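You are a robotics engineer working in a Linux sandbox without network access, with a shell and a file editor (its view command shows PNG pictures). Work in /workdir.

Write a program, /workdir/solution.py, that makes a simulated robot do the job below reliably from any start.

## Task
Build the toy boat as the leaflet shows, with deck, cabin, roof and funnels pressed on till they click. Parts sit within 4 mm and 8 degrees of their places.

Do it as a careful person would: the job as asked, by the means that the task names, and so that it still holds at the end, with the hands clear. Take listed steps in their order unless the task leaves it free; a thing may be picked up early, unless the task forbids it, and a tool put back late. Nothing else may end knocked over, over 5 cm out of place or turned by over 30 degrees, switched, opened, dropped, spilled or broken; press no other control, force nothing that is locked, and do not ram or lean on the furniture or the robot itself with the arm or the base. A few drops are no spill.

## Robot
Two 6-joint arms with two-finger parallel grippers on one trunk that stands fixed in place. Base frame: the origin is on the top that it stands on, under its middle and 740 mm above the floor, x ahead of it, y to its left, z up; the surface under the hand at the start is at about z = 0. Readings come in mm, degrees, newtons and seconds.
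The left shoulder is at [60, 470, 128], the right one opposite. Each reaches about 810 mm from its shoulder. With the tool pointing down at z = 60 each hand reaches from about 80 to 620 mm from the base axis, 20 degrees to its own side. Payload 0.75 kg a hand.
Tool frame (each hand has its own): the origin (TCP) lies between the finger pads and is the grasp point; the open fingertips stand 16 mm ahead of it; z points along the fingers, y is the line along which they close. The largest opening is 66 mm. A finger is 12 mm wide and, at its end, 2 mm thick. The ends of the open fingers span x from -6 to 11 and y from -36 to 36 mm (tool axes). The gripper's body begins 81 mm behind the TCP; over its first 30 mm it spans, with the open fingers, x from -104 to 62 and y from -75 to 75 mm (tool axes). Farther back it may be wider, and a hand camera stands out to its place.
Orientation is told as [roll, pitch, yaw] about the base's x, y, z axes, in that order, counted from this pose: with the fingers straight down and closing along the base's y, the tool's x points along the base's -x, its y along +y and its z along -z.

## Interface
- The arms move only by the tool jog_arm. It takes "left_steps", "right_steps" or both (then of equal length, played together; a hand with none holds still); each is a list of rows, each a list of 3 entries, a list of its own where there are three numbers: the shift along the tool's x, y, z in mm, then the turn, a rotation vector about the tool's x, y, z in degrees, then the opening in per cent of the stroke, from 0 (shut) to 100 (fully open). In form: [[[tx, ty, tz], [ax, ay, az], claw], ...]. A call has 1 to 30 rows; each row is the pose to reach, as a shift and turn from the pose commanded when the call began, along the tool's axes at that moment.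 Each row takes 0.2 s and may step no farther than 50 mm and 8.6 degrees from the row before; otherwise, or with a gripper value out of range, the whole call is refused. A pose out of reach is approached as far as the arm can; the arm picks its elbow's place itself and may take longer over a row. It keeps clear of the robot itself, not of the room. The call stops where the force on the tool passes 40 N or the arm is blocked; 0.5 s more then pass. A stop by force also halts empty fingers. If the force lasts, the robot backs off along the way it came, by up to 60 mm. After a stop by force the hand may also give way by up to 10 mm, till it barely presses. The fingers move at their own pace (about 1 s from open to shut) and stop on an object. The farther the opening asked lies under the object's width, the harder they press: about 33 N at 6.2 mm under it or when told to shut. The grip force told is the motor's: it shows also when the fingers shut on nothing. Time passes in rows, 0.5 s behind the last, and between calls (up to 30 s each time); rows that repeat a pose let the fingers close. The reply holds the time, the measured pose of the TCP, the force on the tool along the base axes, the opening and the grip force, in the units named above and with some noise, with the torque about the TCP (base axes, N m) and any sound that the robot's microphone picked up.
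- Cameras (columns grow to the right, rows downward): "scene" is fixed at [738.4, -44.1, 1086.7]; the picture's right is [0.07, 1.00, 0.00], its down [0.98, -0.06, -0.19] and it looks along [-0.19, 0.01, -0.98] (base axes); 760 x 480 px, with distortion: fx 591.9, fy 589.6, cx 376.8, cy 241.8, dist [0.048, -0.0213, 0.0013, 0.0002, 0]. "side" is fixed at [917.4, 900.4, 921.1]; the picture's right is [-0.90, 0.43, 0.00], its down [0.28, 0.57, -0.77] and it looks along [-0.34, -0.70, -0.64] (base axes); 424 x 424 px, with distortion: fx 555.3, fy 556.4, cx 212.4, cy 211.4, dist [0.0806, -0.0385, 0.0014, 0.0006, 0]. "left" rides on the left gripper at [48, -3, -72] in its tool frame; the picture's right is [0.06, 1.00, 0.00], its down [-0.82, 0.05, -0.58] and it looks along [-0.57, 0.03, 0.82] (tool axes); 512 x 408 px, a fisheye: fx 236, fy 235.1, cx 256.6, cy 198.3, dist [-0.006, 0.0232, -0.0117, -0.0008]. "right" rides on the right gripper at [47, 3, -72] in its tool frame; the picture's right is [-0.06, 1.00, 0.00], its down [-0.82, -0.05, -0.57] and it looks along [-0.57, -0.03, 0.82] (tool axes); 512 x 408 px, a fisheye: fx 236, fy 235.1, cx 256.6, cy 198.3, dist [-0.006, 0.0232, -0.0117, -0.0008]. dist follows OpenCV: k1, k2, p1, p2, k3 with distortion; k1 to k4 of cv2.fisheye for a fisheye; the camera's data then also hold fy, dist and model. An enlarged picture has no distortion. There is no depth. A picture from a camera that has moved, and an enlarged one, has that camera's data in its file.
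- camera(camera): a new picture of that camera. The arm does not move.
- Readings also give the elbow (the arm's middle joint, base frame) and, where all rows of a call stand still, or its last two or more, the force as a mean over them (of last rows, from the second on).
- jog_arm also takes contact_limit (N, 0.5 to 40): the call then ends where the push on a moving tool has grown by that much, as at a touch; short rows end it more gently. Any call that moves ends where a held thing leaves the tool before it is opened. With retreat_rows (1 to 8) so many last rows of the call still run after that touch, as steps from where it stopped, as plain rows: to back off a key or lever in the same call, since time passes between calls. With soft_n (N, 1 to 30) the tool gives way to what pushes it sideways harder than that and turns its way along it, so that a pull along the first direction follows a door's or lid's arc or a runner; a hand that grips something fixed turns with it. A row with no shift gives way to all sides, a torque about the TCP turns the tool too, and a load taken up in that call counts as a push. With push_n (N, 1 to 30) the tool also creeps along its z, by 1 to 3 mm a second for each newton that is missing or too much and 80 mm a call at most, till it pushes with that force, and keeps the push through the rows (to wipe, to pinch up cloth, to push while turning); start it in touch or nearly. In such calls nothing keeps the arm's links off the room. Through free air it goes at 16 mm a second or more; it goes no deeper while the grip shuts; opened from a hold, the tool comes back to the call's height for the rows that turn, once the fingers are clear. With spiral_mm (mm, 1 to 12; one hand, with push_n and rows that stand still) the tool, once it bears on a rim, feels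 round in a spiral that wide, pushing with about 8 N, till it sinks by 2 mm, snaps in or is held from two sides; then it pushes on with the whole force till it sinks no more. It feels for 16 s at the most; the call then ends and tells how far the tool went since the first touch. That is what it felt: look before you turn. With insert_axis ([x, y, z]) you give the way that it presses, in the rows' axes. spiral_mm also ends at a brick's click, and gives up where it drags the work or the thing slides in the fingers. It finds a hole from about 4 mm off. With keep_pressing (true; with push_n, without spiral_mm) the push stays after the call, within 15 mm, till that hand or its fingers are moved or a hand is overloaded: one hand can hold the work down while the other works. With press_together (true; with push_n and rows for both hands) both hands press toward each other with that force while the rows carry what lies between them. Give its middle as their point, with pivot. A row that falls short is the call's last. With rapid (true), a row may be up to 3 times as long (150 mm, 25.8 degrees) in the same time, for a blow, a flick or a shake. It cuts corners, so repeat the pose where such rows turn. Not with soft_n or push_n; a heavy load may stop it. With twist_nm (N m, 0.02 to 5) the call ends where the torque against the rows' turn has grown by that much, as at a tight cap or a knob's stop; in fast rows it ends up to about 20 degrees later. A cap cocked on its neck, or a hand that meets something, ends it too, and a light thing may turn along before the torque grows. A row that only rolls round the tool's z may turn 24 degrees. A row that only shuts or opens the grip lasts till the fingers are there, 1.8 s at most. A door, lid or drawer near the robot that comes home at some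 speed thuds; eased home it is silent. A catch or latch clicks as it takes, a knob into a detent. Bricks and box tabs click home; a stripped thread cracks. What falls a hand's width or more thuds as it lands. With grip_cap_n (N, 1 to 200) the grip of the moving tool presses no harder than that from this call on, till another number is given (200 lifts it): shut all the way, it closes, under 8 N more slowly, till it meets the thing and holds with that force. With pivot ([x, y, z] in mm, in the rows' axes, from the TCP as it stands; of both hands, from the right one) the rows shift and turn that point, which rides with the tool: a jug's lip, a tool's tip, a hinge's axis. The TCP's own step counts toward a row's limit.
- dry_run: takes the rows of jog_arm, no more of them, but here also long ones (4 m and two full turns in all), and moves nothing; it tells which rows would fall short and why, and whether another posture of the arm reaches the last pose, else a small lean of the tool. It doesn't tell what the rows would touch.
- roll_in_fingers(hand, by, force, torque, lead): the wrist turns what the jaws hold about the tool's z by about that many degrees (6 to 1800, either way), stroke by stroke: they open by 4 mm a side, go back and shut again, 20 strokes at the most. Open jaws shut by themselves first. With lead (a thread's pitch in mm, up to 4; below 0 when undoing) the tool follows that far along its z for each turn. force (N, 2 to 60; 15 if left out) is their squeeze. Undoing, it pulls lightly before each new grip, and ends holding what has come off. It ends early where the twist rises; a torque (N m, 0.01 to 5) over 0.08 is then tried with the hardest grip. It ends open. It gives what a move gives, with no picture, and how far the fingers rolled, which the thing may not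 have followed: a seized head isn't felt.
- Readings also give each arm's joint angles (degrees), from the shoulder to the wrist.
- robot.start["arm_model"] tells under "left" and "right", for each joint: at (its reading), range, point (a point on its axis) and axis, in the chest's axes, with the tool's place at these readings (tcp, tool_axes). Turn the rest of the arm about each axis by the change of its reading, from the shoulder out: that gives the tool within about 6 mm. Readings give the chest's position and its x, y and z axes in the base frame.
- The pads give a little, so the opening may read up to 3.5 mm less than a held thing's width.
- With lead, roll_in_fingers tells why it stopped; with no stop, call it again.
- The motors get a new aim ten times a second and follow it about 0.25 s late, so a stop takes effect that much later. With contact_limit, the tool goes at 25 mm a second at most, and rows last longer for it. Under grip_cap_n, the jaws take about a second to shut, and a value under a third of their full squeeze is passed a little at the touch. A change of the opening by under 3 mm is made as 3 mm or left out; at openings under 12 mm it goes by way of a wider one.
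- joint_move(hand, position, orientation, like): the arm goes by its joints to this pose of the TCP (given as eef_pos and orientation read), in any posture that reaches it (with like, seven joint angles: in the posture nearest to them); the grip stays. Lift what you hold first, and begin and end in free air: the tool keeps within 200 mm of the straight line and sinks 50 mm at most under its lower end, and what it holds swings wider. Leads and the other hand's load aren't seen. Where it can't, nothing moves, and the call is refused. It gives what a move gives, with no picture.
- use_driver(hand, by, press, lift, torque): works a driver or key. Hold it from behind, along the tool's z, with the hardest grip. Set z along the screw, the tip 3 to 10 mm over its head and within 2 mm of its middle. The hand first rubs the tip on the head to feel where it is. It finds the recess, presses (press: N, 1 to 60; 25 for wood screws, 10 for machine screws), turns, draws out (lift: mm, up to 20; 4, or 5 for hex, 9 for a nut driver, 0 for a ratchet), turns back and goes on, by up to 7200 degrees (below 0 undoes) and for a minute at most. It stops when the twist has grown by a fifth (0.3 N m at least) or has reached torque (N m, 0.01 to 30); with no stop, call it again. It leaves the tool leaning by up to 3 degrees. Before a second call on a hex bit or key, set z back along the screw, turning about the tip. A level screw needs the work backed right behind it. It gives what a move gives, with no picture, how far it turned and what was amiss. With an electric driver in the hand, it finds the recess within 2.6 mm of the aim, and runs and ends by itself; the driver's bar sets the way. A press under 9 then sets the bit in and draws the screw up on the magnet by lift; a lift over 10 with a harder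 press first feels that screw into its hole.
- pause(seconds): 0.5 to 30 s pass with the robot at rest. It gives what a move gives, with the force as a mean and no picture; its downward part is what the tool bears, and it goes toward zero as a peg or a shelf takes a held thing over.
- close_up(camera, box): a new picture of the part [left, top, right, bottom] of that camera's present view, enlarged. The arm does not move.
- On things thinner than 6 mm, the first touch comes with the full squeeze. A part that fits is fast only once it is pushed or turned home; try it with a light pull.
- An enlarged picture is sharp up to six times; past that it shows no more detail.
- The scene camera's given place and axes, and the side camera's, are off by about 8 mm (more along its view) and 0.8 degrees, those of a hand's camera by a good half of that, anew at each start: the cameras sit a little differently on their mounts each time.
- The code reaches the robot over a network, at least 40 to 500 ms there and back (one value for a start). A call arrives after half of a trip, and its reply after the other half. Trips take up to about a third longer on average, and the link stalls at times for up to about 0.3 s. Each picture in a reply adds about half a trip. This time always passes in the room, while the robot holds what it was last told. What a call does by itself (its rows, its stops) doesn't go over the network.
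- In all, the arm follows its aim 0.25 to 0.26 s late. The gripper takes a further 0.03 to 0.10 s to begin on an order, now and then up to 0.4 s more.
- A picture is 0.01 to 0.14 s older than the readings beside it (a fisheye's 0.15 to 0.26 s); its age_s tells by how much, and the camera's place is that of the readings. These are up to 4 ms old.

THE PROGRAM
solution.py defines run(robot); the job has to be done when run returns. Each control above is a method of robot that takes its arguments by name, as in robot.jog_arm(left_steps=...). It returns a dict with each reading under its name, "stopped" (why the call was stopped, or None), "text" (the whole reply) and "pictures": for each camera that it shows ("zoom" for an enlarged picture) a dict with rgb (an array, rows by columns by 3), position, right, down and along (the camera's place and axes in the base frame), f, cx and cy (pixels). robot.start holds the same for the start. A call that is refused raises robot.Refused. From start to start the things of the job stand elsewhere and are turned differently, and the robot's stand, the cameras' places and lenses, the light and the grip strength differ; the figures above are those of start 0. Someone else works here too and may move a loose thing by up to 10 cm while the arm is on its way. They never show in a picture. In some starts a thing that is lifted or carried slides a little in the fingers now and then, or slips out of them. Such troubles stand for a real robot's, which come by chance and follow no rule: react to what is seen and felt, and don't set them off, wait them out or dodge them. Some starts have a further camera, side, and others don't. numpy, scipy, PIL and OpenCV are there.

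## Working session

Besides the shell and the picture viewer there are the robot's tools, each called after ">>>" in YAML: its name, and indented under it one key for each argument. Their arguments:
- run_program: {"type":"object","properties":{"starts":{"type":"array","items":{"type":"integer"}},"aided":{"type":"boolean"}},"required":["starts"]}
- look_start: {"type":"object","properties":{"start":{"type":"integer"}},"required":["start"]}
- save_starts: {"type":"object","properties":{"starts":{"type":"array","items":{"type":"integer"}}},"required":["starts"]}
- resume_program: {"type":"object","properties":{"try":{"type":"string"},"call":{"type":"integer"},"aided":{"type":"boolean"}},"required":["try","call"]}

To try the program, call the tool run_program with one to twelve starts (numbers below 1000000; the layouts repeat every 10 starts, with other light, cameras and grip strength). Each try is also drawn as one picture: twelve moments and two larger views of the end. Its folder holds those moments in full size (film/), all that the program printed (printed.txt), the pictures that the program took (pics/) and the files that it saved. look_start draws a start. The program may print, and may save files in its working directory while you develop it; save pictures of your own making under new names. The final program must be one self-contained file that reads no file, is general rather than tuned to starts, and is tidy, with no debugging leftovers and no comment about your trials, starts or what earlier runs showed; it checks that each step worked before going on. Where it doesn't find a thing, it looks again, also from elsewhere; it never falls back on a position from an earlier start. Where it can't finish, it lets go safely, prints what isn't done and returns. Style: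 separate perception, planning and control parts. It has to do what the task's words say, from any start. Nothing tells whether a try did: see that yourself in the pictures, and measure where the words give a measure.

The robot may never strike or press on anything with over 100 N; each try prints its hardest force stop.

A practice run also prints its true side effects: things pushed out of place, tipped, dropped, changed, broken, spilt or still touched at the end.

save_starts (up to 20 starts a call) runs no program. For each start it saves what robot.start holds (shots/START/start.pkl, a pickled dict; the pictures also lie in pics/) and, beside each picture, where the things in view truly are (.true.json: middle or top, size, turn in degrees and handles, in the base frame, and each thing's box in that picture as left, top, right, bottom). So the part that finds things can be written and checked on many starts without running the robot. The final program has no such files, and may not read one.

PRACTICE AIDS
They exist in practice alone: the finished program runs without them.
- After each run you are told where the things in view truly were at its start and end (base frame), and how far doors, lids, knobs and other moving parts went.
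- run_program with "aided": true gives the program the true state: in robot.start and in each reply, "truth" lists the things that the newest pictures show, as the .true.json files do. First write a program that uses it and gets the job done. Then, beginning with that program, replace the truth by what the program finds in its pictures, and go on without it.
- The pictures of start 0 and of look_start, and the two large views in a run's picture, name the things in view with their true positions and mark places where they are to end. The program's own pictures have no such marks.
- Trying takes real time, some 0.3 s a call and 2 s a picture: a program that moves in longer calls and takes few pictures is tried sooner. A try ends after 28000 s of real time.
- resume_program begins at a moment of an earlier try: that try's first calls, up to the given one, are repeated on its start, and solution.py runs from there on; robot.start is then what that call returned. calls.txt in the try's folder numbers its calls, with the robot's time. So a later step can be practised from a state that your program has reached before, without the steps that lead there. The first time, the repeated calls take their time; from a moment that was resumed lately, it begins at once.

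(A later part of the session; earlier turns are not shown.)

```bash
cd /workdir && cat src/60_plan.py src/70_arm.py
```

```text
# ======================================================================================
# Planning: room for the hand and the arm, grasps and routes
# ======================================================================================

PINCH = np.array([2.7, 0, 10.5])
TIP_AHEAD = 16.0
SPAN_LIMIT = 592.0
BEAM_BEND = 11.3 * DEG
TILTS = np.array([-30, -20, -10, 0, 10, 15, 20, 25, 30, 35, 40, 45]) * DEG


def tool_pose(place, heading, tilt):
    """The hand with its pinch at a place; a positive tilt points the fingers along the heading."""
    return pose(turn(UP * heading) @ turn(-EY * tilt) @ FINGERS_DOWN, place) @ shift(*-PINCH)


def raised(frame, height):
    return shift(0, 0, height) @ frame


def hand_solids(opening):
    """Boxes in the tool's frame: back z, front z, and x and y limits at the back and the front."""
    h = opening / 2
    return np.array([[-40, TIP_AHEAD, -23, 19, h, h + 26, -2.2, 7.7, h, h + 2],
                     [-40, TIP_AHEAD, -23, 19, -h - 26, -h, -2.2, 7.7, -h - 2, -h],
                     [-60, -40, -30, 25, h, h + 32, -23, 19, h, h + 26],
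                     [-60, -40, -30, 25, -h - 32, -h, -23, 19, -h - 26, -h],
                     [-80, -60] + [-30, 26, -h - 32, h + 32] * 2,
                     [-100, -79] + [-32, 32, -76, 76] * 2,
                     [-100, -62] + [30, 64, -15, 15] * 2,
                     [-145, -81] + [-112, -30, -25, 25] * 2,
                     [-215, -95] + [-35, 35, -40, 40] * 2], float)


def solid_corners(solids):
    return solids[:, [(2 + 4 * end + i, 4 + 4 * end + j, end) for end in (0, 1) for i in (0, 1) for j in (0, 1)]]


def solid_gaps(solids, points, most=17.0):
    """How near the points come to each solid, up to a most."""
    corners, near = solid_corners(solids), True
    for values, low, high in zip(points.T.astype(np.float32), corners.min(1).T - most, corners.max(1).T + most):
        near = near & (values > np.float32(low)[:, None]) & (values < np.float32(high)[:, None])
    solid, point = np.divmod(np.flatnonzero(near), len(points) or 1)
    (x, y, z), rows = points[point].T, solids[solid].T
    share = np.clip((z - rows[0]) / (rows[1] - rows[0]), 0, 1)
    x0, x1, y0, y1 = rows[2:6] + share * (rows[6:] - rows[2:6])
    squares = sum(np.maximum(np.maximum(low - v, v - high), 0) ** 2 for v, low, high in ((x, x0, x1), (y, y0, y1), (z, *rows[:2])))
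    return np.sqrt([squares[solid == k].min(initial=most ** 2) for k in range(len(solids))])


def leaflet_gap(points):
    """How far points are from the wedge between the shoulders that is left to the leaflet."""
    x, y, z = np.moveaxis(points, -1, 0)
    outside = np.maximum([145 - x, np.abs(y - 113) - 259, z - 268], 0)
    return np.maximum(np.linalg.norm(outside, axis=0), (x - 318) * 0.882 + z * 0.47)


def swing_of(linkage, tool):
    """The bearing of the wrist from the shoulder, and the hand's heading counted from it."""
    out = tool[:3, 3] - linkage.lengths[2] * tool[:3, 2] - linkage.shoulder
    bearing = np.arctan2(out[1], out[0])
    return bearing, wrapped(np.arctan2(-tool[0, 1], tool[1, 1]) - bearing)


def arm_margin(linkage, tool):
    """The least of what is left of the arm's reach and of its links' room over the leaflet."""
    upper, fore, hand = linkage.lengths
    wrist = tool[:3, 3] - hand * tool[:3, 2]
    out = wrist - linkage.shoulder
    span, level = np.linalg.norm(out), unit(out * (1, 1, 0))
    if not 280 < span < SPAN_LIMIT:
        return min(SPAN_LIMIT - span, span - 280)
    rise = np.arcsin(out[2] / span) + np.arccos((upper ** 2 + span ** 2 - fore ** 2) / (2 * upper * span))
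    elbow = linkage.shoulder + upper * (np.cos(rise) * level + np.sin(rise) * UP)
    beam = np.cos(rise + BEAM_BEND) * level + np.sin(rise + BEAM_BEND) * UP
    return min(SPAN_LIMIT - span, 3 * (leaflet_gap(linkage.shoulder + np.arange(100, 300, 8)[:, None] * beam).min() - 23),
               leaflet_gap(np.linspace(elbow, wrist, 8)).min() - 45)


class Clutter:
    """The things that stand about, as points."""

    def __init__(self, placed):
        self.points = np.vstack([np.zeros((0, 3))] + [carry(frame, thing.cloud()) for thing, frame in placed])

    def near(self, place, radius):
        nearby = Clutter([])
        nearby.points = self.points[np.linalg.norm(self.points[:, :2] - place[:2], axis=1) < radius]
        return nearby

    def gaps(self, tool, solids):
        """How near each solid comes to the parts or the leaflet, and, but for the fingers, the trays."""
        corners = carry(tool, solid_corners(solids))
        gaps = np.minimum(solid_gaps(solids, carry(inverse(tool), self.points)), leaflet_gap(corners).min(1))
        gaps[2:] = np.minimum(gaps[2:], corners[2:, :, 2].min(1) - 18)
        return gaps


class Stance:
    """A way for the hand to be at a part: its pose in the part's frame, its opening and its cost."""

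    def __init__(self, grasp, opening, cost):
        self.grasp, self.opening, self.cost = grasp, opening, cost


def grasp_pose(pinch, heading, tilt, floor):
    """The hand at a pinch, drawn back as far as keeps the fingertips off the floor."""
    grasp = tool_pose(pinch, heading, tilt)
    lowest = carry(grasp, [(-2.2, 0, TIP_AHEAD), (7.7, 0, TIP_AHEAD)])[:, 2].min()
    return grasp @ shift(0, 0, -max(0, floor + 0.3 - lowest) / np.cos(tilt))


class Site:
    """A part at a pose among other things, where a hand is to come down from `lift` above."""

    def __init__(self, part, frame, others, lift, leeway=0.0):
        self.part, self.frame, self.lift, self.leeway = part, frame, lift, leeway
        self.clutter, self.stances = Clutter(others + [(part, frame)]).near(frame[:3, 3], 230), {}

    def strain(self, arm, grasp):
        """The cost of a grasp to the arm; infinite if it cannot reach."""
        tool = self.frame @ grasp
        reach, swing = arm_margin(arm.linkage, tool), abs(swing_of(arm.linkage, tool)[1])
        if reach > -2 * self.leeway:
            reach = min(reach, arm_margin(arm.linkage, raised(tool, self.lift)))
        if swing > (150 + 3 * self.leeway) * DEG or reach <= -2 * self.leeway:
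            return np.inf
        return max(0, 30 - reach) / 3 + swing / (25 * DEG)

    def stance(self, grasp):
        """The stance with that grasp; its cost is infinite if there is no room for the hand."""
        if grasp.tobytes() not in self.stances:
            for spare in (14, 10, 6):
                opening = min(self.part.width + spare, STROKE)
                gaps = np.min([self.clutter.gaps(raised(self.frame @ grasp, height), hand_solids(opening))
                               for height in (0, 15, 35)], axis=0)
                fingers, body = gaps[:2].min(), gaps[2:].min()
                cramped, fits = body < 4 - self.leeway, fingers > min(spare / 2 - 1, 3) - self.leeway / 2
                if cramped or fits:
                    break
            cost = max(0, 16 - body) + 2 * max(0, 6 - fingers) + (14 - spare) / 2
            self.stances[grasp.tobytes()] = Stance(grasp, opening, cost if fits and not cramped else np.inf)
        return self.stances[grasp.tobytes()]


def plan_leg(arms, part, start, goal, others, turns, good=0.0):
    """The arm and the stance with which to take a part at `start` for `goal`, or None.

    `others` lists the other things with their poses; the part may end with any of the `turns`.
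    A cost under `good` is good enough.
    """
    here, there = Site(part, start, others, 45), Site(part, goal, others, part.depth + 20)
    steps = np.round(turns * len(part.headings) / (2 * np.pi)).astype(int)
    options = []
    for arm, pinch, tilt in itertools.product(arms, part.pinches, TILTS):
        grasps = [grasp_pose(pinch, heading, tilt, part.foot) for heading in part.headings]
        puts = np.array([there.strain(arm, grasp) for grasp in grasps])
        for k, grasp in enumerate(grasps if np.isfinite(puts).any() else []):
            strain = here.strain(arm, grasp) + abs(tilt - 8 * DEG) / (3 * DEG)
            options += [(strain + puts[j], arm, grasp, grasps[j]) for j in (k + steps) % len(grasps)]
    best, least = None, np.inf
    for strain, arm, take, put in sorted(options, key=lambda option: option[0]):
        if strain >= least or least < good:
            break
        cost = strain + there.stance(put).cost
        if cost < least and cost + here.stance(take).cost < least:
            best, least = (arm, here.stance(take)), cost + here.stance(take).cost
    return best


def plan_put(arm, goal, others, turns):
    """The turn on its goal and the stance with which to put down the part that an arm holds, or None."""
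    part = arm.held
    site, best, least = Site(part, goal, others, part.depth + 20, 3.0), None, np.inf
    for spin in (upright((0, 0, 0), angle) for angle in turns):
        grasp = spin @ inverse(part.local)
        strain = site.strain(arm, grasp)
        if strain < least and strain + site.stance(grasp).cost < least:
            best, least = (spin, site.stance(grasp)), strain + site.stance(grasp).cost
    return best


def free_spots(part, arms, others):
    """Poses for a part on the bare table with room round them, the handiest for these arms first."""
    places = np.mgrid[350:620:10, -260:150:10, 0:1].reshape(3, -1).T.astype(float)
    rest = upright((0, 0, -part.foot), heading_of(part.pose))
    radius = np.linalg.norm(part.cloud()[:, :2], axis=1).max()
    room = np.full(len(places), 30.0)
    for thing, frame in others:
        ring = cv2.convexHull(carry(frame, thing.cloud())[:, :2].astype(np.float32))
        room = np.minimum(room, [-cv2.pointPolygonTest(ring, place[:2], True) - radius for place in places])
    cost = np.max([np.linalg.norm(places - arm.linkage.shoulder, axis=1) for arm in arms], axis=0) - 3 * room
    cost += 2 * np.maximum(385 - places[:, 0], 0)
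    cost[room < 8] = np.inf
    for _ in range(16):
        best = cost.argmin()
        if np.isinf(cost[best]):
            return
        yield shift(*places[best]) @ rest
        cost[np.linalg.norm(places - places[best], axis=1) < 25] = np.inf


def glide(linkage, start, goal, share):
    """A pose part of the way between two, turning the way that the wrist's limits allow."""
    change = sum(swing_of(linkage, goal)) - sum(swing_of(linkage, start))
    rest = turn_vector(start[:3, :3].T @ turn(-UP * change) @ goal[:3, :3])
    return pose(turn(UP * change * share) @ start[:3, :3] @ turn(rest * share),
                start[:3, 3] + share * (goal[:3, 3] - start[:3, 3]))


def plan_route(linkage, start, goal, solids, clutter):
    """Poses a row apart: up, across as low as there is room, and down."""
    def line(first, second, pace):
        count = int(np.linalg.norm(second[:3, 3] - first[:3, 3]) / pace) + 1
        return [raised(first, (second[2, 3] - first[2, 3]) * (k + 1) / count) for k in range(count)]

    turning = abs(sum(swing_of(linkage, goal)) - sum(swing_of(linkage, start))) + abs(lean_of(goal) - lean_of(start))
    count = int(max(np.linalg.norm(goal[:3, 3] - start[:3, 3]) / 25, turning / (7 * DEG))) + 2
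    best, least = None, np.inf
    for height in min(start[2, 3], goal[2, 3]) + np.array([0, 20, 40, 60, 85, 110, 140]):
        first, last = (raised(end, max(0, height - end[2, 3])) for end in (start, goal))
        for inward in (0, 30, 60, 100):
            if height + inward / 2 > least:
                break
            across = [glide(linkage, first, last, k / count) for k in range(count + 1)]
            for k, row in enumerate(across):
                row[:2, 3] += inward * np.sin(np.pi * k / count) * unit(linkage.shoulder[:2] - row[:2, 3])
            cost = height + inward / 2 + 30 * sum(max(0, -arm_margin(linkage, row)) for row in across)
            for row in across if cost < least else []:
                cost += 30 * max(0, 16 - clutter.near(row[:3, 3], 200).gaps(row, solids).min())
            if cost < least:
                best, least = line(start, first, 20) + across[1:] + line(last, goal, 20), cost
    return best


# ======================================================================================
# Control: one arm with soft, sticky joints
# ======================================================================================

STROKE = 66.0
SHOULDER = 1
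SAG = np.array([0, -1.3, -0.5, 0, 0, 0]) * DEG
SLIDING = np.array([0.13, 1.05, 0.42, 0.1, 0.2, 0.15]) * DEG
STICKING = np.array([0.2, 1.35, 0.55, 0.3, 0.42, 0.3]) * DEG
STIFFNESS = np.array([230, 200, 230, 40, 105, 8]) * 1000.0
CREEP_TIME = 27.0
HAND_PLAY = spread(0.35, 0.12)


class Trouble(Exception):
    """A step did not work out."""


def read_pose(reply, side):
    rotation = Rotation.from_euler("xyz", reply[side + "_orientation"], degrees=True).as_matrix()
    return pose(rotation @ FINGERS_DOWN, reply[side + "_eef_pos"])


class Arm:
    """Moves the true hand, as the filter knows it, by leading each joint by its sag and friction."""

    def __init__(self, robot, side, world):
        start = robot.start
        self.robot, self.side, self.world = robot, side, world
        chest = pose(np.array(start["chest axes"], float).T, start["chest position"])
        self.linkage = Linkage(side + " arm", start["arm_model"][side], chest)
        world.put(self.linkage, None, np.eye(4), np.diag(np.array([0.7, 0.7, 1, 1.3, 1.6, 2.5]) * DEG) ** 2)
        self.hand = world.put(Body(side + " hand"), self.linkage, np.eye(4), HAND_PLAY)
        self.camera, self.held, self.adrift = None, None, True
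        self.take(start)
        self.command, self.opening, self.sag = self.linkage.reading, STROKE, SAG.copy()

    def take(self, reply):
        self.angles = reply[self.side + "_joint angles"]
        self.linkage.take(read_pose(reply, self.side), np.radians(self.angles)[Linkage.TURNING])
        self.width, self.force = reply[self.side + "_grip_width"], np.array(reply[self.side + "_wrist_force"], float)
        if self.held and any(sound in str(reply.get("heard")) for sound in ("snap", "click")):
            self.held.clicked = self.held.clicks and np.linalg.norm(self.held.miss()[:3]) < 6

    def engage(self):
        """Command a pose outright, so that the command is known from here on."""
        self.command, self.adrift = self.linkage.moved(self.sag), False
        angles = Rotation.from_matrix(self.command[:3, :3] @ FINGERS_DOWN).as_euler("xyz", degrees=True)
        self.take(self.robot.joint_move(hand=self.side, position=self.command[:3, 3].tolist(),
                                        orientation=angles.tolist(), like=self.angles))

    def send(self, commands, opening=None):
        """Play commanded poses as rows."""
        self.opening = self.opening if opening is None else float(np.clip(opening, 0, STROKE))
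        rows, last = [], self.command
        for command in commands:
            step = twist_between(last, command)
            count = int(max(np.linalg.norm(step[:3]) / 48, np.linalg.norm(step[3:]) / (8.3 * DEG))) + 1
            rows += [twisted(last, step * (k + 1) / count) for k in range(count)]
            last = command
        for batch in np.array_split(rows, len(rows) // 22 + 1):
            steps = [twist_between(self.command, row) for row in batch]
            steps = [[s[:3].tolist(), np.degrees(s[3:]).tolist(), 100 * self.opening / STROKE] for s in steps]
            before, reply = self.linkage.joints, self.robot.jog_arm(**{self.side + "_steps": steps})
            self.take(reply)
            self.world.fade(self.hand, np.exp(-np.linalg.norm(self.linkage.joints - before) / (25 * DEG)), HAND_PLAY)
            self.command = self.linkage.reading if reply["stopped"] else batch[-1]
            if reply["stopped"]:
                self.adrift = True
                raise Trouble(f"the {self.side} arm was {reply['stopped'].split(';')[0]}")
            if self.held and not self.held.fills(min(self.width, self.held.width)):
                raise Trouble(f"the {self.held.name} has slipped")

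    def grip(self, opening):
        """Open or shut the fingers, with the arm at ease."""
        self.send([self.command], opening)

    def lead(self):
        """How far each joint's command lies ahead of the joint."""
        linkage = self.linkage
        aim = linkage.forward(linkage.joints)[0] @ inverse(linkage.reading) @ self.command
        return linkage.solve(aim, linkage.joints) - linkage.joints

    def change_for(self, target, change=np.zeros(6)):
        """The change of the joints that brings the true hand to the target."""
        linkage = self.linkage
        aim = linkage.forward(linkage.joints)[0] @ inverse(linkage.reading) @ target @ inverse(self.hand.local)
        return linkage.solve(aim, linkage.joints + linkage.offsets + change) - linkage.joints - linkage.offsets

    def lead_for(self, force):
        """The lead with which the pinch pushes on something with a force told in the base frame."""
        force = force @ self.hand.pose[:3, :3]
        return self.linkage.slope.T @ np.r_[force, np.cross(PINCH, force)] / STIFFNESS

    def follow(self, targets, opening=None, push=0.0):
        """Move the true hand through poses a row apart; at the last, push down with so many newtons."""
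        changes = [np.zeros(6)]
        for target in targets:
            changes.append(self.change_for(target, changes[-1]))
        ways = np.tanh(np.diff(changes, axis=0) / (0.05 * DEG))
        leads = [self.sag + SLIDING * way for way in (ways[0], *ways, ways[-1])]
        leads[-1] = leads[-1] + self.lead_for(-UP * push)
        before = self.linkage.joints
        self.send([self.linkage.moved(change + lead) for change, lead in zip(changes + changes[-1:], leads)], opening)
        if not (push or self.adrift):
            sliding = (np.abs(self.linkage.joints - before) > 0.7 * DEG) & (np.abs(ways[-1]) > 0.9)
            surprise = np.clip(self.lead() - leads[-1], -0.6 * STICKING, 0.6 * STICKING)
            self.sag += np.array([0.1, 0.4, 0.4, 0.2, 0.2, 0.1]) * sliding * surprise

    def rise(self, height):
        self.go(raised(self.hand.pose, height), 8)

    def go(self, target, pace=25.0, **options):
        """Move the true hand along a straight line, `pace` mm a row."""
        start = self.hand.pose
        step = twist_between(start, target)
        count = int(max(np.linalg.norm(step[:3]) / pace, np.linalg.norm(step[3:]) / (6 * DEG))) + 1
        self.follow([twisted(start, step * (k + 1) / count) for k in range(count)], **options)

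    def arc(self, tip):
        """The twist of a frame that rides on the hand, as the shoulder alone raises it by 1 mm; and that turn."""
        twist = twist_map(inverse(tip)) @ self.linkage.slope[:, SHOULDER]
        rise = (self.hand.pose @ tip)[2, :3] @ twist[:3]
        return twist / rise, np.eye(6)[SHOULDER] / rise

    def dip(self, tip, depth):
        """Lower the hand by the shoulder alone, so that no other joint's friction makes it stray."""
        change = -depth * self.arc(tip)[1]
        shares = np.minimum(np.arange(int(depth) + 3) / depth, 1)
        self.send([self.linkage.moved(self.sag + SLIDING * np.sign(change) + share * change) for share in shares])

    def press(self, force, rows=4):
        """Push straight down where the hand is, rising to that force over the rows."""
        down = np.linalg.solve(self.linkage.slope, np.r_[-UP @ self.hand.pose[:3, :3], 0, 0, 0])
        lead = self.sag + SLIDING * np.tanh(down / (0.05 * DEG))
        self.send([self.linkage.moved(lead + self.lead_for(-UP * force * min(1, (k + 1) / rows))) for k in range(rows + 2)])

    def ease(self):
        """Stop pushing."""
        self.send([self.linkage.moved(self.sag)])

    def trim(self, tip, target, tolerance, tries=3):
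        """Bring an upright frame that rides on the hand to a target, within tolerances along its axes.

        Height is counted along the shoulder's arc.  A joint that breaks free jumps by about a
        millimetre, so the last of the way is crept.
        """
        height = np.eye(6)[2]
        weights = (np.eye(6) - np.outer(self.arc(tip)[0] - height, height)) / tolerance[:, None]
        for _ in range(tries):
            miss = weights @ twist_between(self.hand.pose @ tip, target)
            if np.abs(miss).max() <= 1:
                return True
            slope = weights @ twist_map(inverse(tip)) @ self.linkage.slope
            leads, seconds = creep_plan(slope, miss)
            if seconds < 14:
                self.send([self.linkage.moved(self.sag + leads)] * int(np.clip(5 * seconds - 5, 1, 21)))
            else:
                change = sparse_change(slope, miss)
                lead = np.sign(change) * np.maximum(np.abs(change) + SLIDING, 1.05 * STICKING)
                self.send([self.linkage.moved(self.sag + lead)] * 2)
        return False


def creep_plan(slope, miss):
    """The leads, within the joints' friction, that soonest make up the miss, and how long that takes."""
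    rates = 0.75 * STICKING / CREEP_TIME
    for seconds in (1.5, 2.2, 3.3, 5, 7, 10, 13, 20):
        shares = lsq_linear(np.vstack([slope * rates * seconds, 0.1 * np.eye(6)]), np.r_[miss, np.zeros(6)], (-1, 1)).x
        if np.abs(slope @ (shares * rates * seconds) - miss).max() < 0.7:
            break
    return shares * rates * CREEP_TIME, seconds


def sparse_change(slope, miss):
    """The joint change that leaves the least miss, when each joint that jumps has its price."""
    best, least = np.zeros(6), np.inf
    for chosen in range(1, 64):
        moving = [k for k in range(6) if chosen >> k & 1]
        part = slope[:, moving]
        change = np.linalg.solve(part.T @ part + np.eye(len(moving)) / (2 * DEG) ** 2, part.T @ miss)
        scatter = np.linalg.norm(part * (STICKING - SLIDING)[moving], axis=0)
        cost = np.sum((part @ change - miss) ** 2) + np.sum(scatter ** 2) / 4
        if cost < least:
            best, least = np.zeros(6), cost
            best[moving] = change
    return best
```

```bash
cd /workdir && cat src/80_build.py src/90_job.py; cat dev/harness.py
```

```text
# ======================================================================================
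# Control: taking parts and putting them down
# ======================================================================================

TAKING = np.r_[1.3, 1.3, 1.4, np.array([2.5, 2.5, 2.5]) * DEG]
AIMING = np.r_[0.5, 0.5, 2.5, np.array([1.5, 1.5, 0.8]) * DEG]
SITTING = np.r_[3.0, 3.0, 2.5, np.array([6, 6, 6]) * DEG]
HOVER = 4.0
HARDEST_PRESS = 33.0


class Hands:
    """What an arm does with one part.  Each step is checked, and raises Trouble if it fails."""

    def __init__(self, world, table, eyes):
        self.world, self.table, self.eyes = world, table, eyes

    def travel(self, arm, goal, opening=None):
        solids = hand_solids(max(arm.width, opening or 0))
        if arm.held:
            corners = carry(arm.held.local, arm.held.cloud())
            (x0, y0, z0), (x1, y1, z1) = corners.min(0), corners.max(0)
            solids = np.vstack([solids, [z0, z1] + [x0, x1, y0, y1] * 2])
            self.world.loosen(arm.held, spread(1, 2))
        arm.follow(plan_route(arm.linkage, arm.hand.pose, goal, solids, Clutter(self.table.standing(arm.held))), opening)

    def park(self, arm):
        """Take the hand to its own side, out of the other arm's way and the fixed cameras' view."""
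        side = np.sign(arm.linkage.shoulder[1])
        goal = tool_pose((350, 550 * side, 190), 15 * DEG * side, 0)
        if np.linalg.norm(arm.hand.pose[:3, 3] - goal[:3, 3]) > 30:
            self.travel(arm, goal)
        if arm.adrift:
            arm.engage()

    def expect(self, arm, thing, seen):
        """Give up a thing that was not seen in its place, unless the fingers still feel it."""
        if not seen and thing is not arm.held:
            thing.known = False
            raise Trouble(f"the {thing.name} is not where it was")

    def look_at(self, arm, part):
        self.expect(arm, part, self.eyes.look_at(arm.camera, part))

    def look_at_seat(self, arm, part, margin=14):
        self.expect(arm, self.table.hull, self.eyes.look_at_seat(arm.camera, part, margin)[1])

    def take(self, arm, part, stance):
        grasp = stance.grasp
        over = carry(part.pose, part.cloud())[:, 2].max() - carry(part.pose @ grasp, PINCH)[2] + 32
        self.world.loosen(part, resting_spread(part.pose, 2, 2, 0.3, 0.3))
        self.travel(arm, raised(part.pose @ grasp, over), stance.opening)
        self.look_at(arm, part)
        for height in (over - 8, 16):
            arm.go(raised(part.pose @ grasp, height), 10)
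            self.look_at(arm, part)
        arm.go(raised(part.pose @ grasp, 1.0), 4)
        arm.trim(inverse(grasp), part.pose, TAKING)
        arm.ease()
        miss = twist_between(part.pose @ grasp, arm.hand.pose)
        arm.grip(0)
        if not part.fills(arm.width):
            arm.grip(stance.opening)
            self.expect(arm, part, False)
        if part.home is None:
            part.home = part.pose
        arm.held = self.world.put(part, arm.hand, inverse(twisted(grasp, miss * (1, 0, 1, 0, 1, 0))), spread(1, 1.5))
        arm.rise(5 if part is self.table.hull else 30)

    def let_go(self, arm, opening):
        part, arm.held = arm.held, None
        self.world.attach(part, None)
        arm.ease()
        arm.grip(opening)
        arm.rise(25)

    def set_down(self, arm, goal, stance):
        part = arm.held
        self.travel(arm, raised(goal, 8) @ inverse(part.local))
        self.look_at(arm, part)
        arm.go(raised(goal, -1) @ inverse(part.local), 2, push=2)
        self.let_go(arm, stance.opening)
        frame = upright(np.r_[part.pose[:2, 3], goal[2, 3]], heading_of(part.pose))
        self.world.put(part, None, frame, resting_spread(frame, 2, 2))
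        self.look_at(arm, part)

    def seat(self, arm, stance):
        """Put the part that the arm holds on its seat, let go, and see that it sits."""
        part = arm.held
        self.travel(arm, raised(part.target(), part.depth + 25) @ inverse(part.local))
        self.look_at_seat(arm, part, 80)
        try:
            if not any(self.insert(arm, part) for _ in range(5)):
                raise Trouble(f"the {part.name} does not go in")
        except Trouble:
            if not part.clicked:
                raise
        self.let_go(arm, stance.opening)
        self.world.put(part, part.support, inverse(part.support.seat) @ part.seat, spread(1.2, 1.6))
        seen = self.eyes.look_at_seat(arm.camera, part)[0]
        self.note("after", part, arm)
        if not (part.clicked or seen and (np.abs(part.miss()) < SITTING).all()):
            self.world.attach(part, None)
            part.known = seen
            raise Trouble(f"the {part.name} does not sit right")
        self.table.mark(part, True)

    def insert(self, arm, part):
        """Aim the part from just above its seat, lower it and press it.  Returns whether it went home."""
        arm.go(raised(part.target(), part.depth + HOVER + 0.5) @ inverse(part.local), 4)
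        self.world.loosen(part, spread(0.3, 0.6))
        self.look_at_seat(arm, part)
        mouth = raised(part.target(), part.depth)
        arm.trim(part.local, twisted(mouth, HOVER * arm.arc(part.local)[0]), AIMING)
        self.note("hover", part, arm)
        arm.dip(part.local, max(part.miss()[2] - part.depth, 0) + 4.5)
        self.note("dip", part, arm)
        arm.go(part.target() @ inverse(part.local), 1.5, push=3)
        self.world.loosen(part, spread(0.5, 1))
        self.note("down", part, arm)
        self.look_at_seat(arm, part)
        self.note("seen", part, arm)
        miss = part.miss()
        if not part.clicks:
            return miss[2] < 2.2 and np.hypot(*miss[:2]) < 3.5 and np.hypot(*miss[3:5]) < 5 * DEG
        for force in (10, 17, 23, 28) if miss[2] < 2.9 and np.hypot(*miss[:2]) < 3.5 else ():
            if not part.clicked and arm.force[2] < HARDEST_PRESS:
                arm.press(force)
                self.note("press %d" % force, part, arm)
        return part.clicked

    def note(self, *what):
        pass


# ======================================================================================
# The job: what to do next, and what to do when a step fails
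# ======================================================================================

BERTH = upright((400, -30, 0), 125 * DEG)
TRIES_A_STEP = 9


class Job:
    """Builds the boat at a berth where both arms reach it."""

    def __init__(self, robot):
        self.world, self.table = World(), Table()
        self.arms = [Arm(robot, side, self.world) for side in ("right", "left")]
        self.eyes = Eyes(robot, self.world, self.arms, self.table)
        self.hands = Hands(self.world, self.table, self.eyes)
        self.mishaps = (Trouble, robot.Refused)
        self.berthed, self.troubles = False, 0

    def attempt(self, *steps):
        """Do the steps until one fails.  Returns whether none did."""
        try:
            for step in steps:
                step()
        except self.mishaps as trouble:
            print("Trouble:", trouble)
            self.troubles += 1
            return False
        return True

    def build(self):
        """Go through the leaflet's steps; after a trouble, take stock and go on from what is there."""
        any(self.attempt(self.start_up) for _ in range(3))
        while self.table.waiting() and self.troubles < TRIES_A_STEP:
            left = len(self.table.waiting())
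            self.attempt(self.clear_hands, self.take_stock, self.advance)
            if len(self.table.waiting()) < left:
                self.troubles = 0
        any(self.attempt(self.clear_hands, self.put_away, self.clear_hands) for _ in range(3))

    def start_up(self):
        for arm in self.arms:
            arm.engage()
            self.hands.park(arm)
            for opening in (50, 20):
                arm.grip(opening)
                self.eyes.find_fingers(arm)

    def holder(self):
        """The arm that holds a part, or None."""
        return next((arm for arm in self.arms if arm.held), None)

    def clear_hands(self):
        """See what the hands still hold, and park them."""
        for arm in self.arms:
            part = arm.held
            if part and arm.width < min(part.width / 2, 2):
                self.world.attach(part, None)
                arm.held, part.known = None, False
            if arm.hand.pose[2, 3] < 150:
                arm.rise(20)
            self.hands.park(arm)

    def take_stock(self):
        """Check that each loose thing is where it was, and search for those that are not."""
        table, eyes = self.table, self.eyes
        things = [part for part in table.loose() if part not in [arm.held for arm in self.arms]]
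        things.sort(key=lambda part: -np.prod(np.ptp(part.shape.cloud(), axis=0)[:2]))
        tiles = eyes.tiles(eyes.fixed[0])
        for thing in things:
            thing.known = thing.known and eyes.confirm(eyes.fixed[0], tiles, thing)
        for camera in eyes.fixed:
            missing = [thing for thing in table.trays + things if not thing.known]
            if missing and camera is not eyes.fixed[0]:
                tiles = eyes.tiles(camera)
            for thing in missing:
                eyes.seek(camera, tiles, thing)

    def advance(self):
        """Make the next move that brings the boat on."""
        hull, waiting, holder = self.table.hull, self.table.waiting(), self.holder()
        if holder and not (self.berthed and holder.held is waiting[0] and self.troubles % 3):
            return self.put_away()
        for part in (hull, waiting[0]):
            if not part.known:
                raise Trouble(f"the {part.name} is not to be found")
        if self.berthed:
            return self.fit(waiting[0])
        far = next((part for part in waiting if part.known and not self.leg_to_berth(part, part.pose)), None)
        if far:
            return self.relay(far)
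        if not self.move(hull, BERTH, self.arms):
            raise Trouble("no arm can bring the hull to the berth")
        self.berthed = True

    def at_berth(self, part):
        """The things that stand about when it is this part's turn at the berth."""
        parts = self.table.parts
        boat = parts[:parts.index(part)]
        return [(thing, frame) for thing, frame in self.table.standing(part) if thing not in boat] + [
            (thing, BERTH @ thing.seat) for thing in boat]

    def leg_to_berth(self, part, start):
        others = self.at_berth(part)
        return plan_leg(self.arms, part, start, BERTH @ part.seat, others, part.turns, np.inf)

    def relay(self, part):
        """Bring a part that no arm could take to its seat nearer to the arm that reaches the seat."""
        now, later = self.table.standing(part), self.at_berth(part)
        seat = BERTH @ part.seat
        for taker in self.arms:
            if not plan_leg([taker], part, seat, seat, later, part.turns, np.inf):
                continue
            for spot in free_spots(part, [taker], now + later):
                if self.leg_to_berth(part, spot) and self.move(part, spot, self.arms):
                    return
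            giver = [arm for arm in self.arms if arm is not taker]
            for spot in free_spots(part, self.arms, now):
                if plan_leg([taker], part, spot, spot, now, part.turns, np.inf) and self.move(part, spot, giver):
                    return
        raise Trouble(f"no arm can bring the {part.name} to its seat")

    def move(self, part, goal, arms):
        """Move a part to a pose on the table.  Returns False if none of the arms can."""
        others = self.table.standing(part)
        leg = plan_leg(arms, part, part.pose, goal, others, part.turns)
        if leg:
            arm, stance = leg
            self.hands.take(arm, part, stance)
            put = plan_put(arm, goal, others, part.turns)
            if put is None:
                raise Trouble(f"the {part.name} cannot be put down as it is held")
            self.hands.set_down(arm, goal @ put[0], put[1])
        return bool(leg)

    def put_away(self):
        """Put down what a hand still holds: where it came from if there is room, else on a free spot."""
        arm = self.holder()
        if arm:
            part, others = arm.held, self.table.standing(arm.held)
            vacant = not any(thing.covers(part.home[:3, 3]) for thing, _ in others if thing in self.table.parts)
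            for spot in itertools.chain([part.home] * vacant, free_spots(part, [arm], others)):
                put = plan_put(arm, spot, others, part.turns)
                if put:
                    return self.hands.set_down(arm, spot @ put[0], put[1])
            raise Trouble(f"there is no place for the {part.name}")

    def fit(self, part):
        """Take a part, unless it is held already, and put it on its seat."""
        others = self.table.standing(part)
        if not self.holder():
            leg = plan_leg(self.arms, part, part.pose, part.target(), others, part.turns)
            if leg is None:
                self.berthed = False
                raise Trouble(f"no arm can take the {part.name} to the boat where it stands")
            self.hands.take(leg[0], part, leg[1])
        arm = self.holder()
        put = plan_put(arm, part.target(), others, part.turns)
        if put is None:
            raise Trouble(f"the {part.name} cannot be put on as it is held")
        part.seat = part.seat @ put[0]
        self.hands.seat(arm, put[1])


def run(robot):
    job = Job(robot)
    job.build()
    waiting = [part.name for part in job.table.waiting()]
    print("Not on the boat: " + ", ".join(waiting) if waiting else "The boat is built.")
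# ---------------- development only ----------------
import pickle,io,sys,time,os,json,builtins
sys.path.insert(0,'/workdir/dev')
from draw import overlay
np.set_printoptions(suppress=True,precision=1,linewidth=200)
NAMES={'hull':'boat hull','aft weight':'ballast weight','fore weight':'ballast weight','axle':'paddle wheel axle','deck':'boat deck','cabin':'boat cabin','roof':'cabin roof','aft funnel':'boat funnel','fore funnel':'boat funnel','orange buoy':'orange lifebuoy','white buoy':'white lifebuoy','captain':'toy captain','mast':'boat mast'}
def log(*a):
    with open('log.txt','a') as f: builtins.print(*a,file=f)
def print(*a):
    log('##',SPY.n,*a);builtins.print(SPY.n,*[str(x)[:110] for x in a])
def truth_pose(t):
    c=np.array(t['centre'],float);c[2]=t['foot_top_z'][0] if 'axle' not in t['name'] else c[2]
    return upright(c,t['yaw']*DEG)
class Spy:
    def __init__(s,robot,n=0): s.r=robot;s.start=robot.start;s.Refused=robot.Refused;s.n=n;s.truth=[];s.t=0;s.known=[];s.last=None
    def __getattr__(s,name):
        def call(**k):
            r=getattr(s.r,name)(**k);s.n+=1;s.t=r.get('time_s',s.t);s.last=r
            if 'truth' in r and r.get('pictures'):
                T=r['truth'];s.truth=T['things'] if isinstance(T,dict) else T
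                with open('truth.jsonl','a') as f: f.write(json.dumps([s.n,s.t,k.get('camera'),[{q:t.get(q) for q in('name','centre','yaw','tilt','foot_top_z')} for t in s.truth if 'centre' in t]])+'\n')
            extra={k:v for k,v in r.items() if k in('sound','sounds','heard')}
            if r['stopped']: log(r['text'][:400])
            if r['stopped'] or extra: log('   !',s.n,name,r['stopped'],extra)
            return r
        return call
SPY=None
class P(pickle.Pickler):
    def persistent_id(s,o):
        if o is SPY: return 'robot'
        if isinstance(o,type) and globals().get(o.__name__) is o and o.__module__==__name__: return o.__name__
class U(pickle.Unpickler):
    def persistent_load(s,n): return SPY if n=='robot' else globals()[n]
def checkpoint(J):
    P(open('cp_%d.pkl'%SPY.n,'wb')).dump((SPY.n,J));log('== checkpoint call',SPY.n,'t',SPY.t,'real %.0f cpu %.0f'%(time.time()-T0,time.process_time()))
def restore(path):
    SPY.n,J=U(open(path,'rb')).load();J.mishaps=(Trouble,SPY.Refused);return J
T0=time.time()
def wrap(cls,name):
    def deco(f):
        old=getattr(cls,name);setattr(cls,name,lambda self,*a,**k:f(old,self,*a,**k))
    return deco
def dump_view(v):
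    if not hasattr(v,'tag'):
        v.tag='view_%04d_%d'%(SPY.n,len([f for f in os.listdir('.') if f.startswith('view_%04d'%SPY.n)]))
        cv2.imwrite(v.tag+'.jpg',v.rgb[...,::-1].astype(np.uint8),[cv2.IMWRITE_JPEG_QUALITY,97,cv2.IMWRITE_JPEG_SAMPLING_FACTOR,cv2.IMWRITE_JPEG_SAMPLING_FACTOR_444])
        with open('views.jsonl','a') as f: f.write(json.dumps(dict(tag=v.tag,focal=v.focal.tolist(),centre=v.centre.tolist(),model=v.model,dist=None if v.dist is None else v.dist.tolist(),cast=[float(c) for c in v.cast]))+'\n')
@wrap(Eyes,'sight')
def _(old,self,camera,view,body,slack=1.0):
    e=self.world.relative(body,camera)[0];s=old(self,camera,view,body,slack);d=twist_between(e,s.frame)
    if camera.arm or merit_of(s)<1.25:
        fr=inverse(camera.pose);dump_view(view)
        with open('sights.jsonl','a') as f: f.write(json.dumps(dict(n=SPY.n,view=view.tag,cam=camera.name,body=body.name,slack=slack,held=bool(camera.arm and camera.arm.held is body),riders=[p.name for p in body.riders],parts={p.name:(fr@p.pose).round(5).tolist() for p in self.table.parts if p.known or p is body},hand=camera.arm and (fr@camera.arm.hand.pose).round(5).tolist(),width=camera.arm and camera.arm.width,doubt=self.world.relative(body,camera)[2].tolist(),frame=s.frame.round(5).tolist(),match=s.match,colour=s.colour,share=s.share,campose=camera.pose.round(5).tolist()))+'\n')
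        log('     see %d %s %s%s m%.2f c%.2f s%.2f'%(SPY.n,camera.name,body.name,' wide' if slack>3 else '',s.match,s.colour,s.share),d[:3],d[3:]/DEG)
        view.marks=getattr(view,'marks',[])+[s]
        cv2.imwrite('fit_%04d.jpg'%SPY.n,overlay(view,view.marks,1.25,'%d %s'%(SPY.n,body.name)))
    return s
@wrap(Eyes,'adopt')
def _(old,self,camera,thing,s,rest):
    old(self,camera,thing,s,rest);log('   found',SPY.n,camera.name,thing.name,'m%.2f c%.2f'%(s.match,s.colour),thing.pose[:3,3],'h%.0f lean%.0f'%(heading_of(thing.pose)/DEG,lean_of(thing.pose)/DEG))
def note(self,what,part,arm):
    m=part.miss();log('  ',SPY.n,what,part.name,m[:3],m[3:]/DEG,'F',arm.force,'w',arm.width)
Hands.note=note
@wrap(Hands,'take')
def _(old,self,arm,part,st):
    a=part.pose@st.grasp;log('-- take',SPY.n,part.name,part.pose[:3,3],arm.side,'t%d h%d cost%.0f open%d'%(np.arctan2(a[:3,2]@np.cross(a[:3,1],UP),-a[2,2])/DEG,np.arctan2(-a[0,1],a[1,1])/DEG,st.cost,st.opening));old(self,arm,part,st);log('   held',arm.width)
@wrap(Arm,'trim')
def _(old,self,tip,target,tol,**k):
    n,t=SPY.n,SPY.t;a=twist_between(self.hand.pose@tip,target);r=old(self,tip,target,tol,**k);m=twist_between(self.hand.pose@tip,target)
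    log('     trim',r,SPY.n-n,'calls %.0fs'%(SPY.t-t),a[:3],'->',m[:3],m[3:]/DEG,'sag',(self.sag/DEG).round(2).tolist());return r
@wrap(Arm,'send')
def _(old,self,commands,opening=None):
    before=self.linkage.joints;old(self,commands,opening);s=self.side
    with open('arm.jsonl','a') as f: f.write(json.dumps(dict(n=SPY.n,t=SPY.t,side=s,by=sys._getframe(2).f_code.co_name,rows=len(commands),before=before.tolist(),joints=self.linkage.joints.tolist(),lead=self.lead().tolist(),sag=self.sag.tolist(),force=self.force.tolist(),torque=list(SPY.last[s+'_torque']),held=self.held and self.held.name,adrift=self.adrift,grip=SPY.last[s+'_grip_force'],width=self.width))+'\n')
@wrap(Job,'advance')
def _(old,self):
    m,self.mishaps=self.mishaps,None;checkpoint(self);self.mishaps=m;old(self)
def begin(robot):
    global SPY;SPY=Spy(robot);return SPY
_run=run
def run(robot):
    _run(begin(robot));SPY.camera(camera='scene');print('t',SPY.t,'real %.0f cpu %.0f'%(time.time()-T0,time.process_time()))
```

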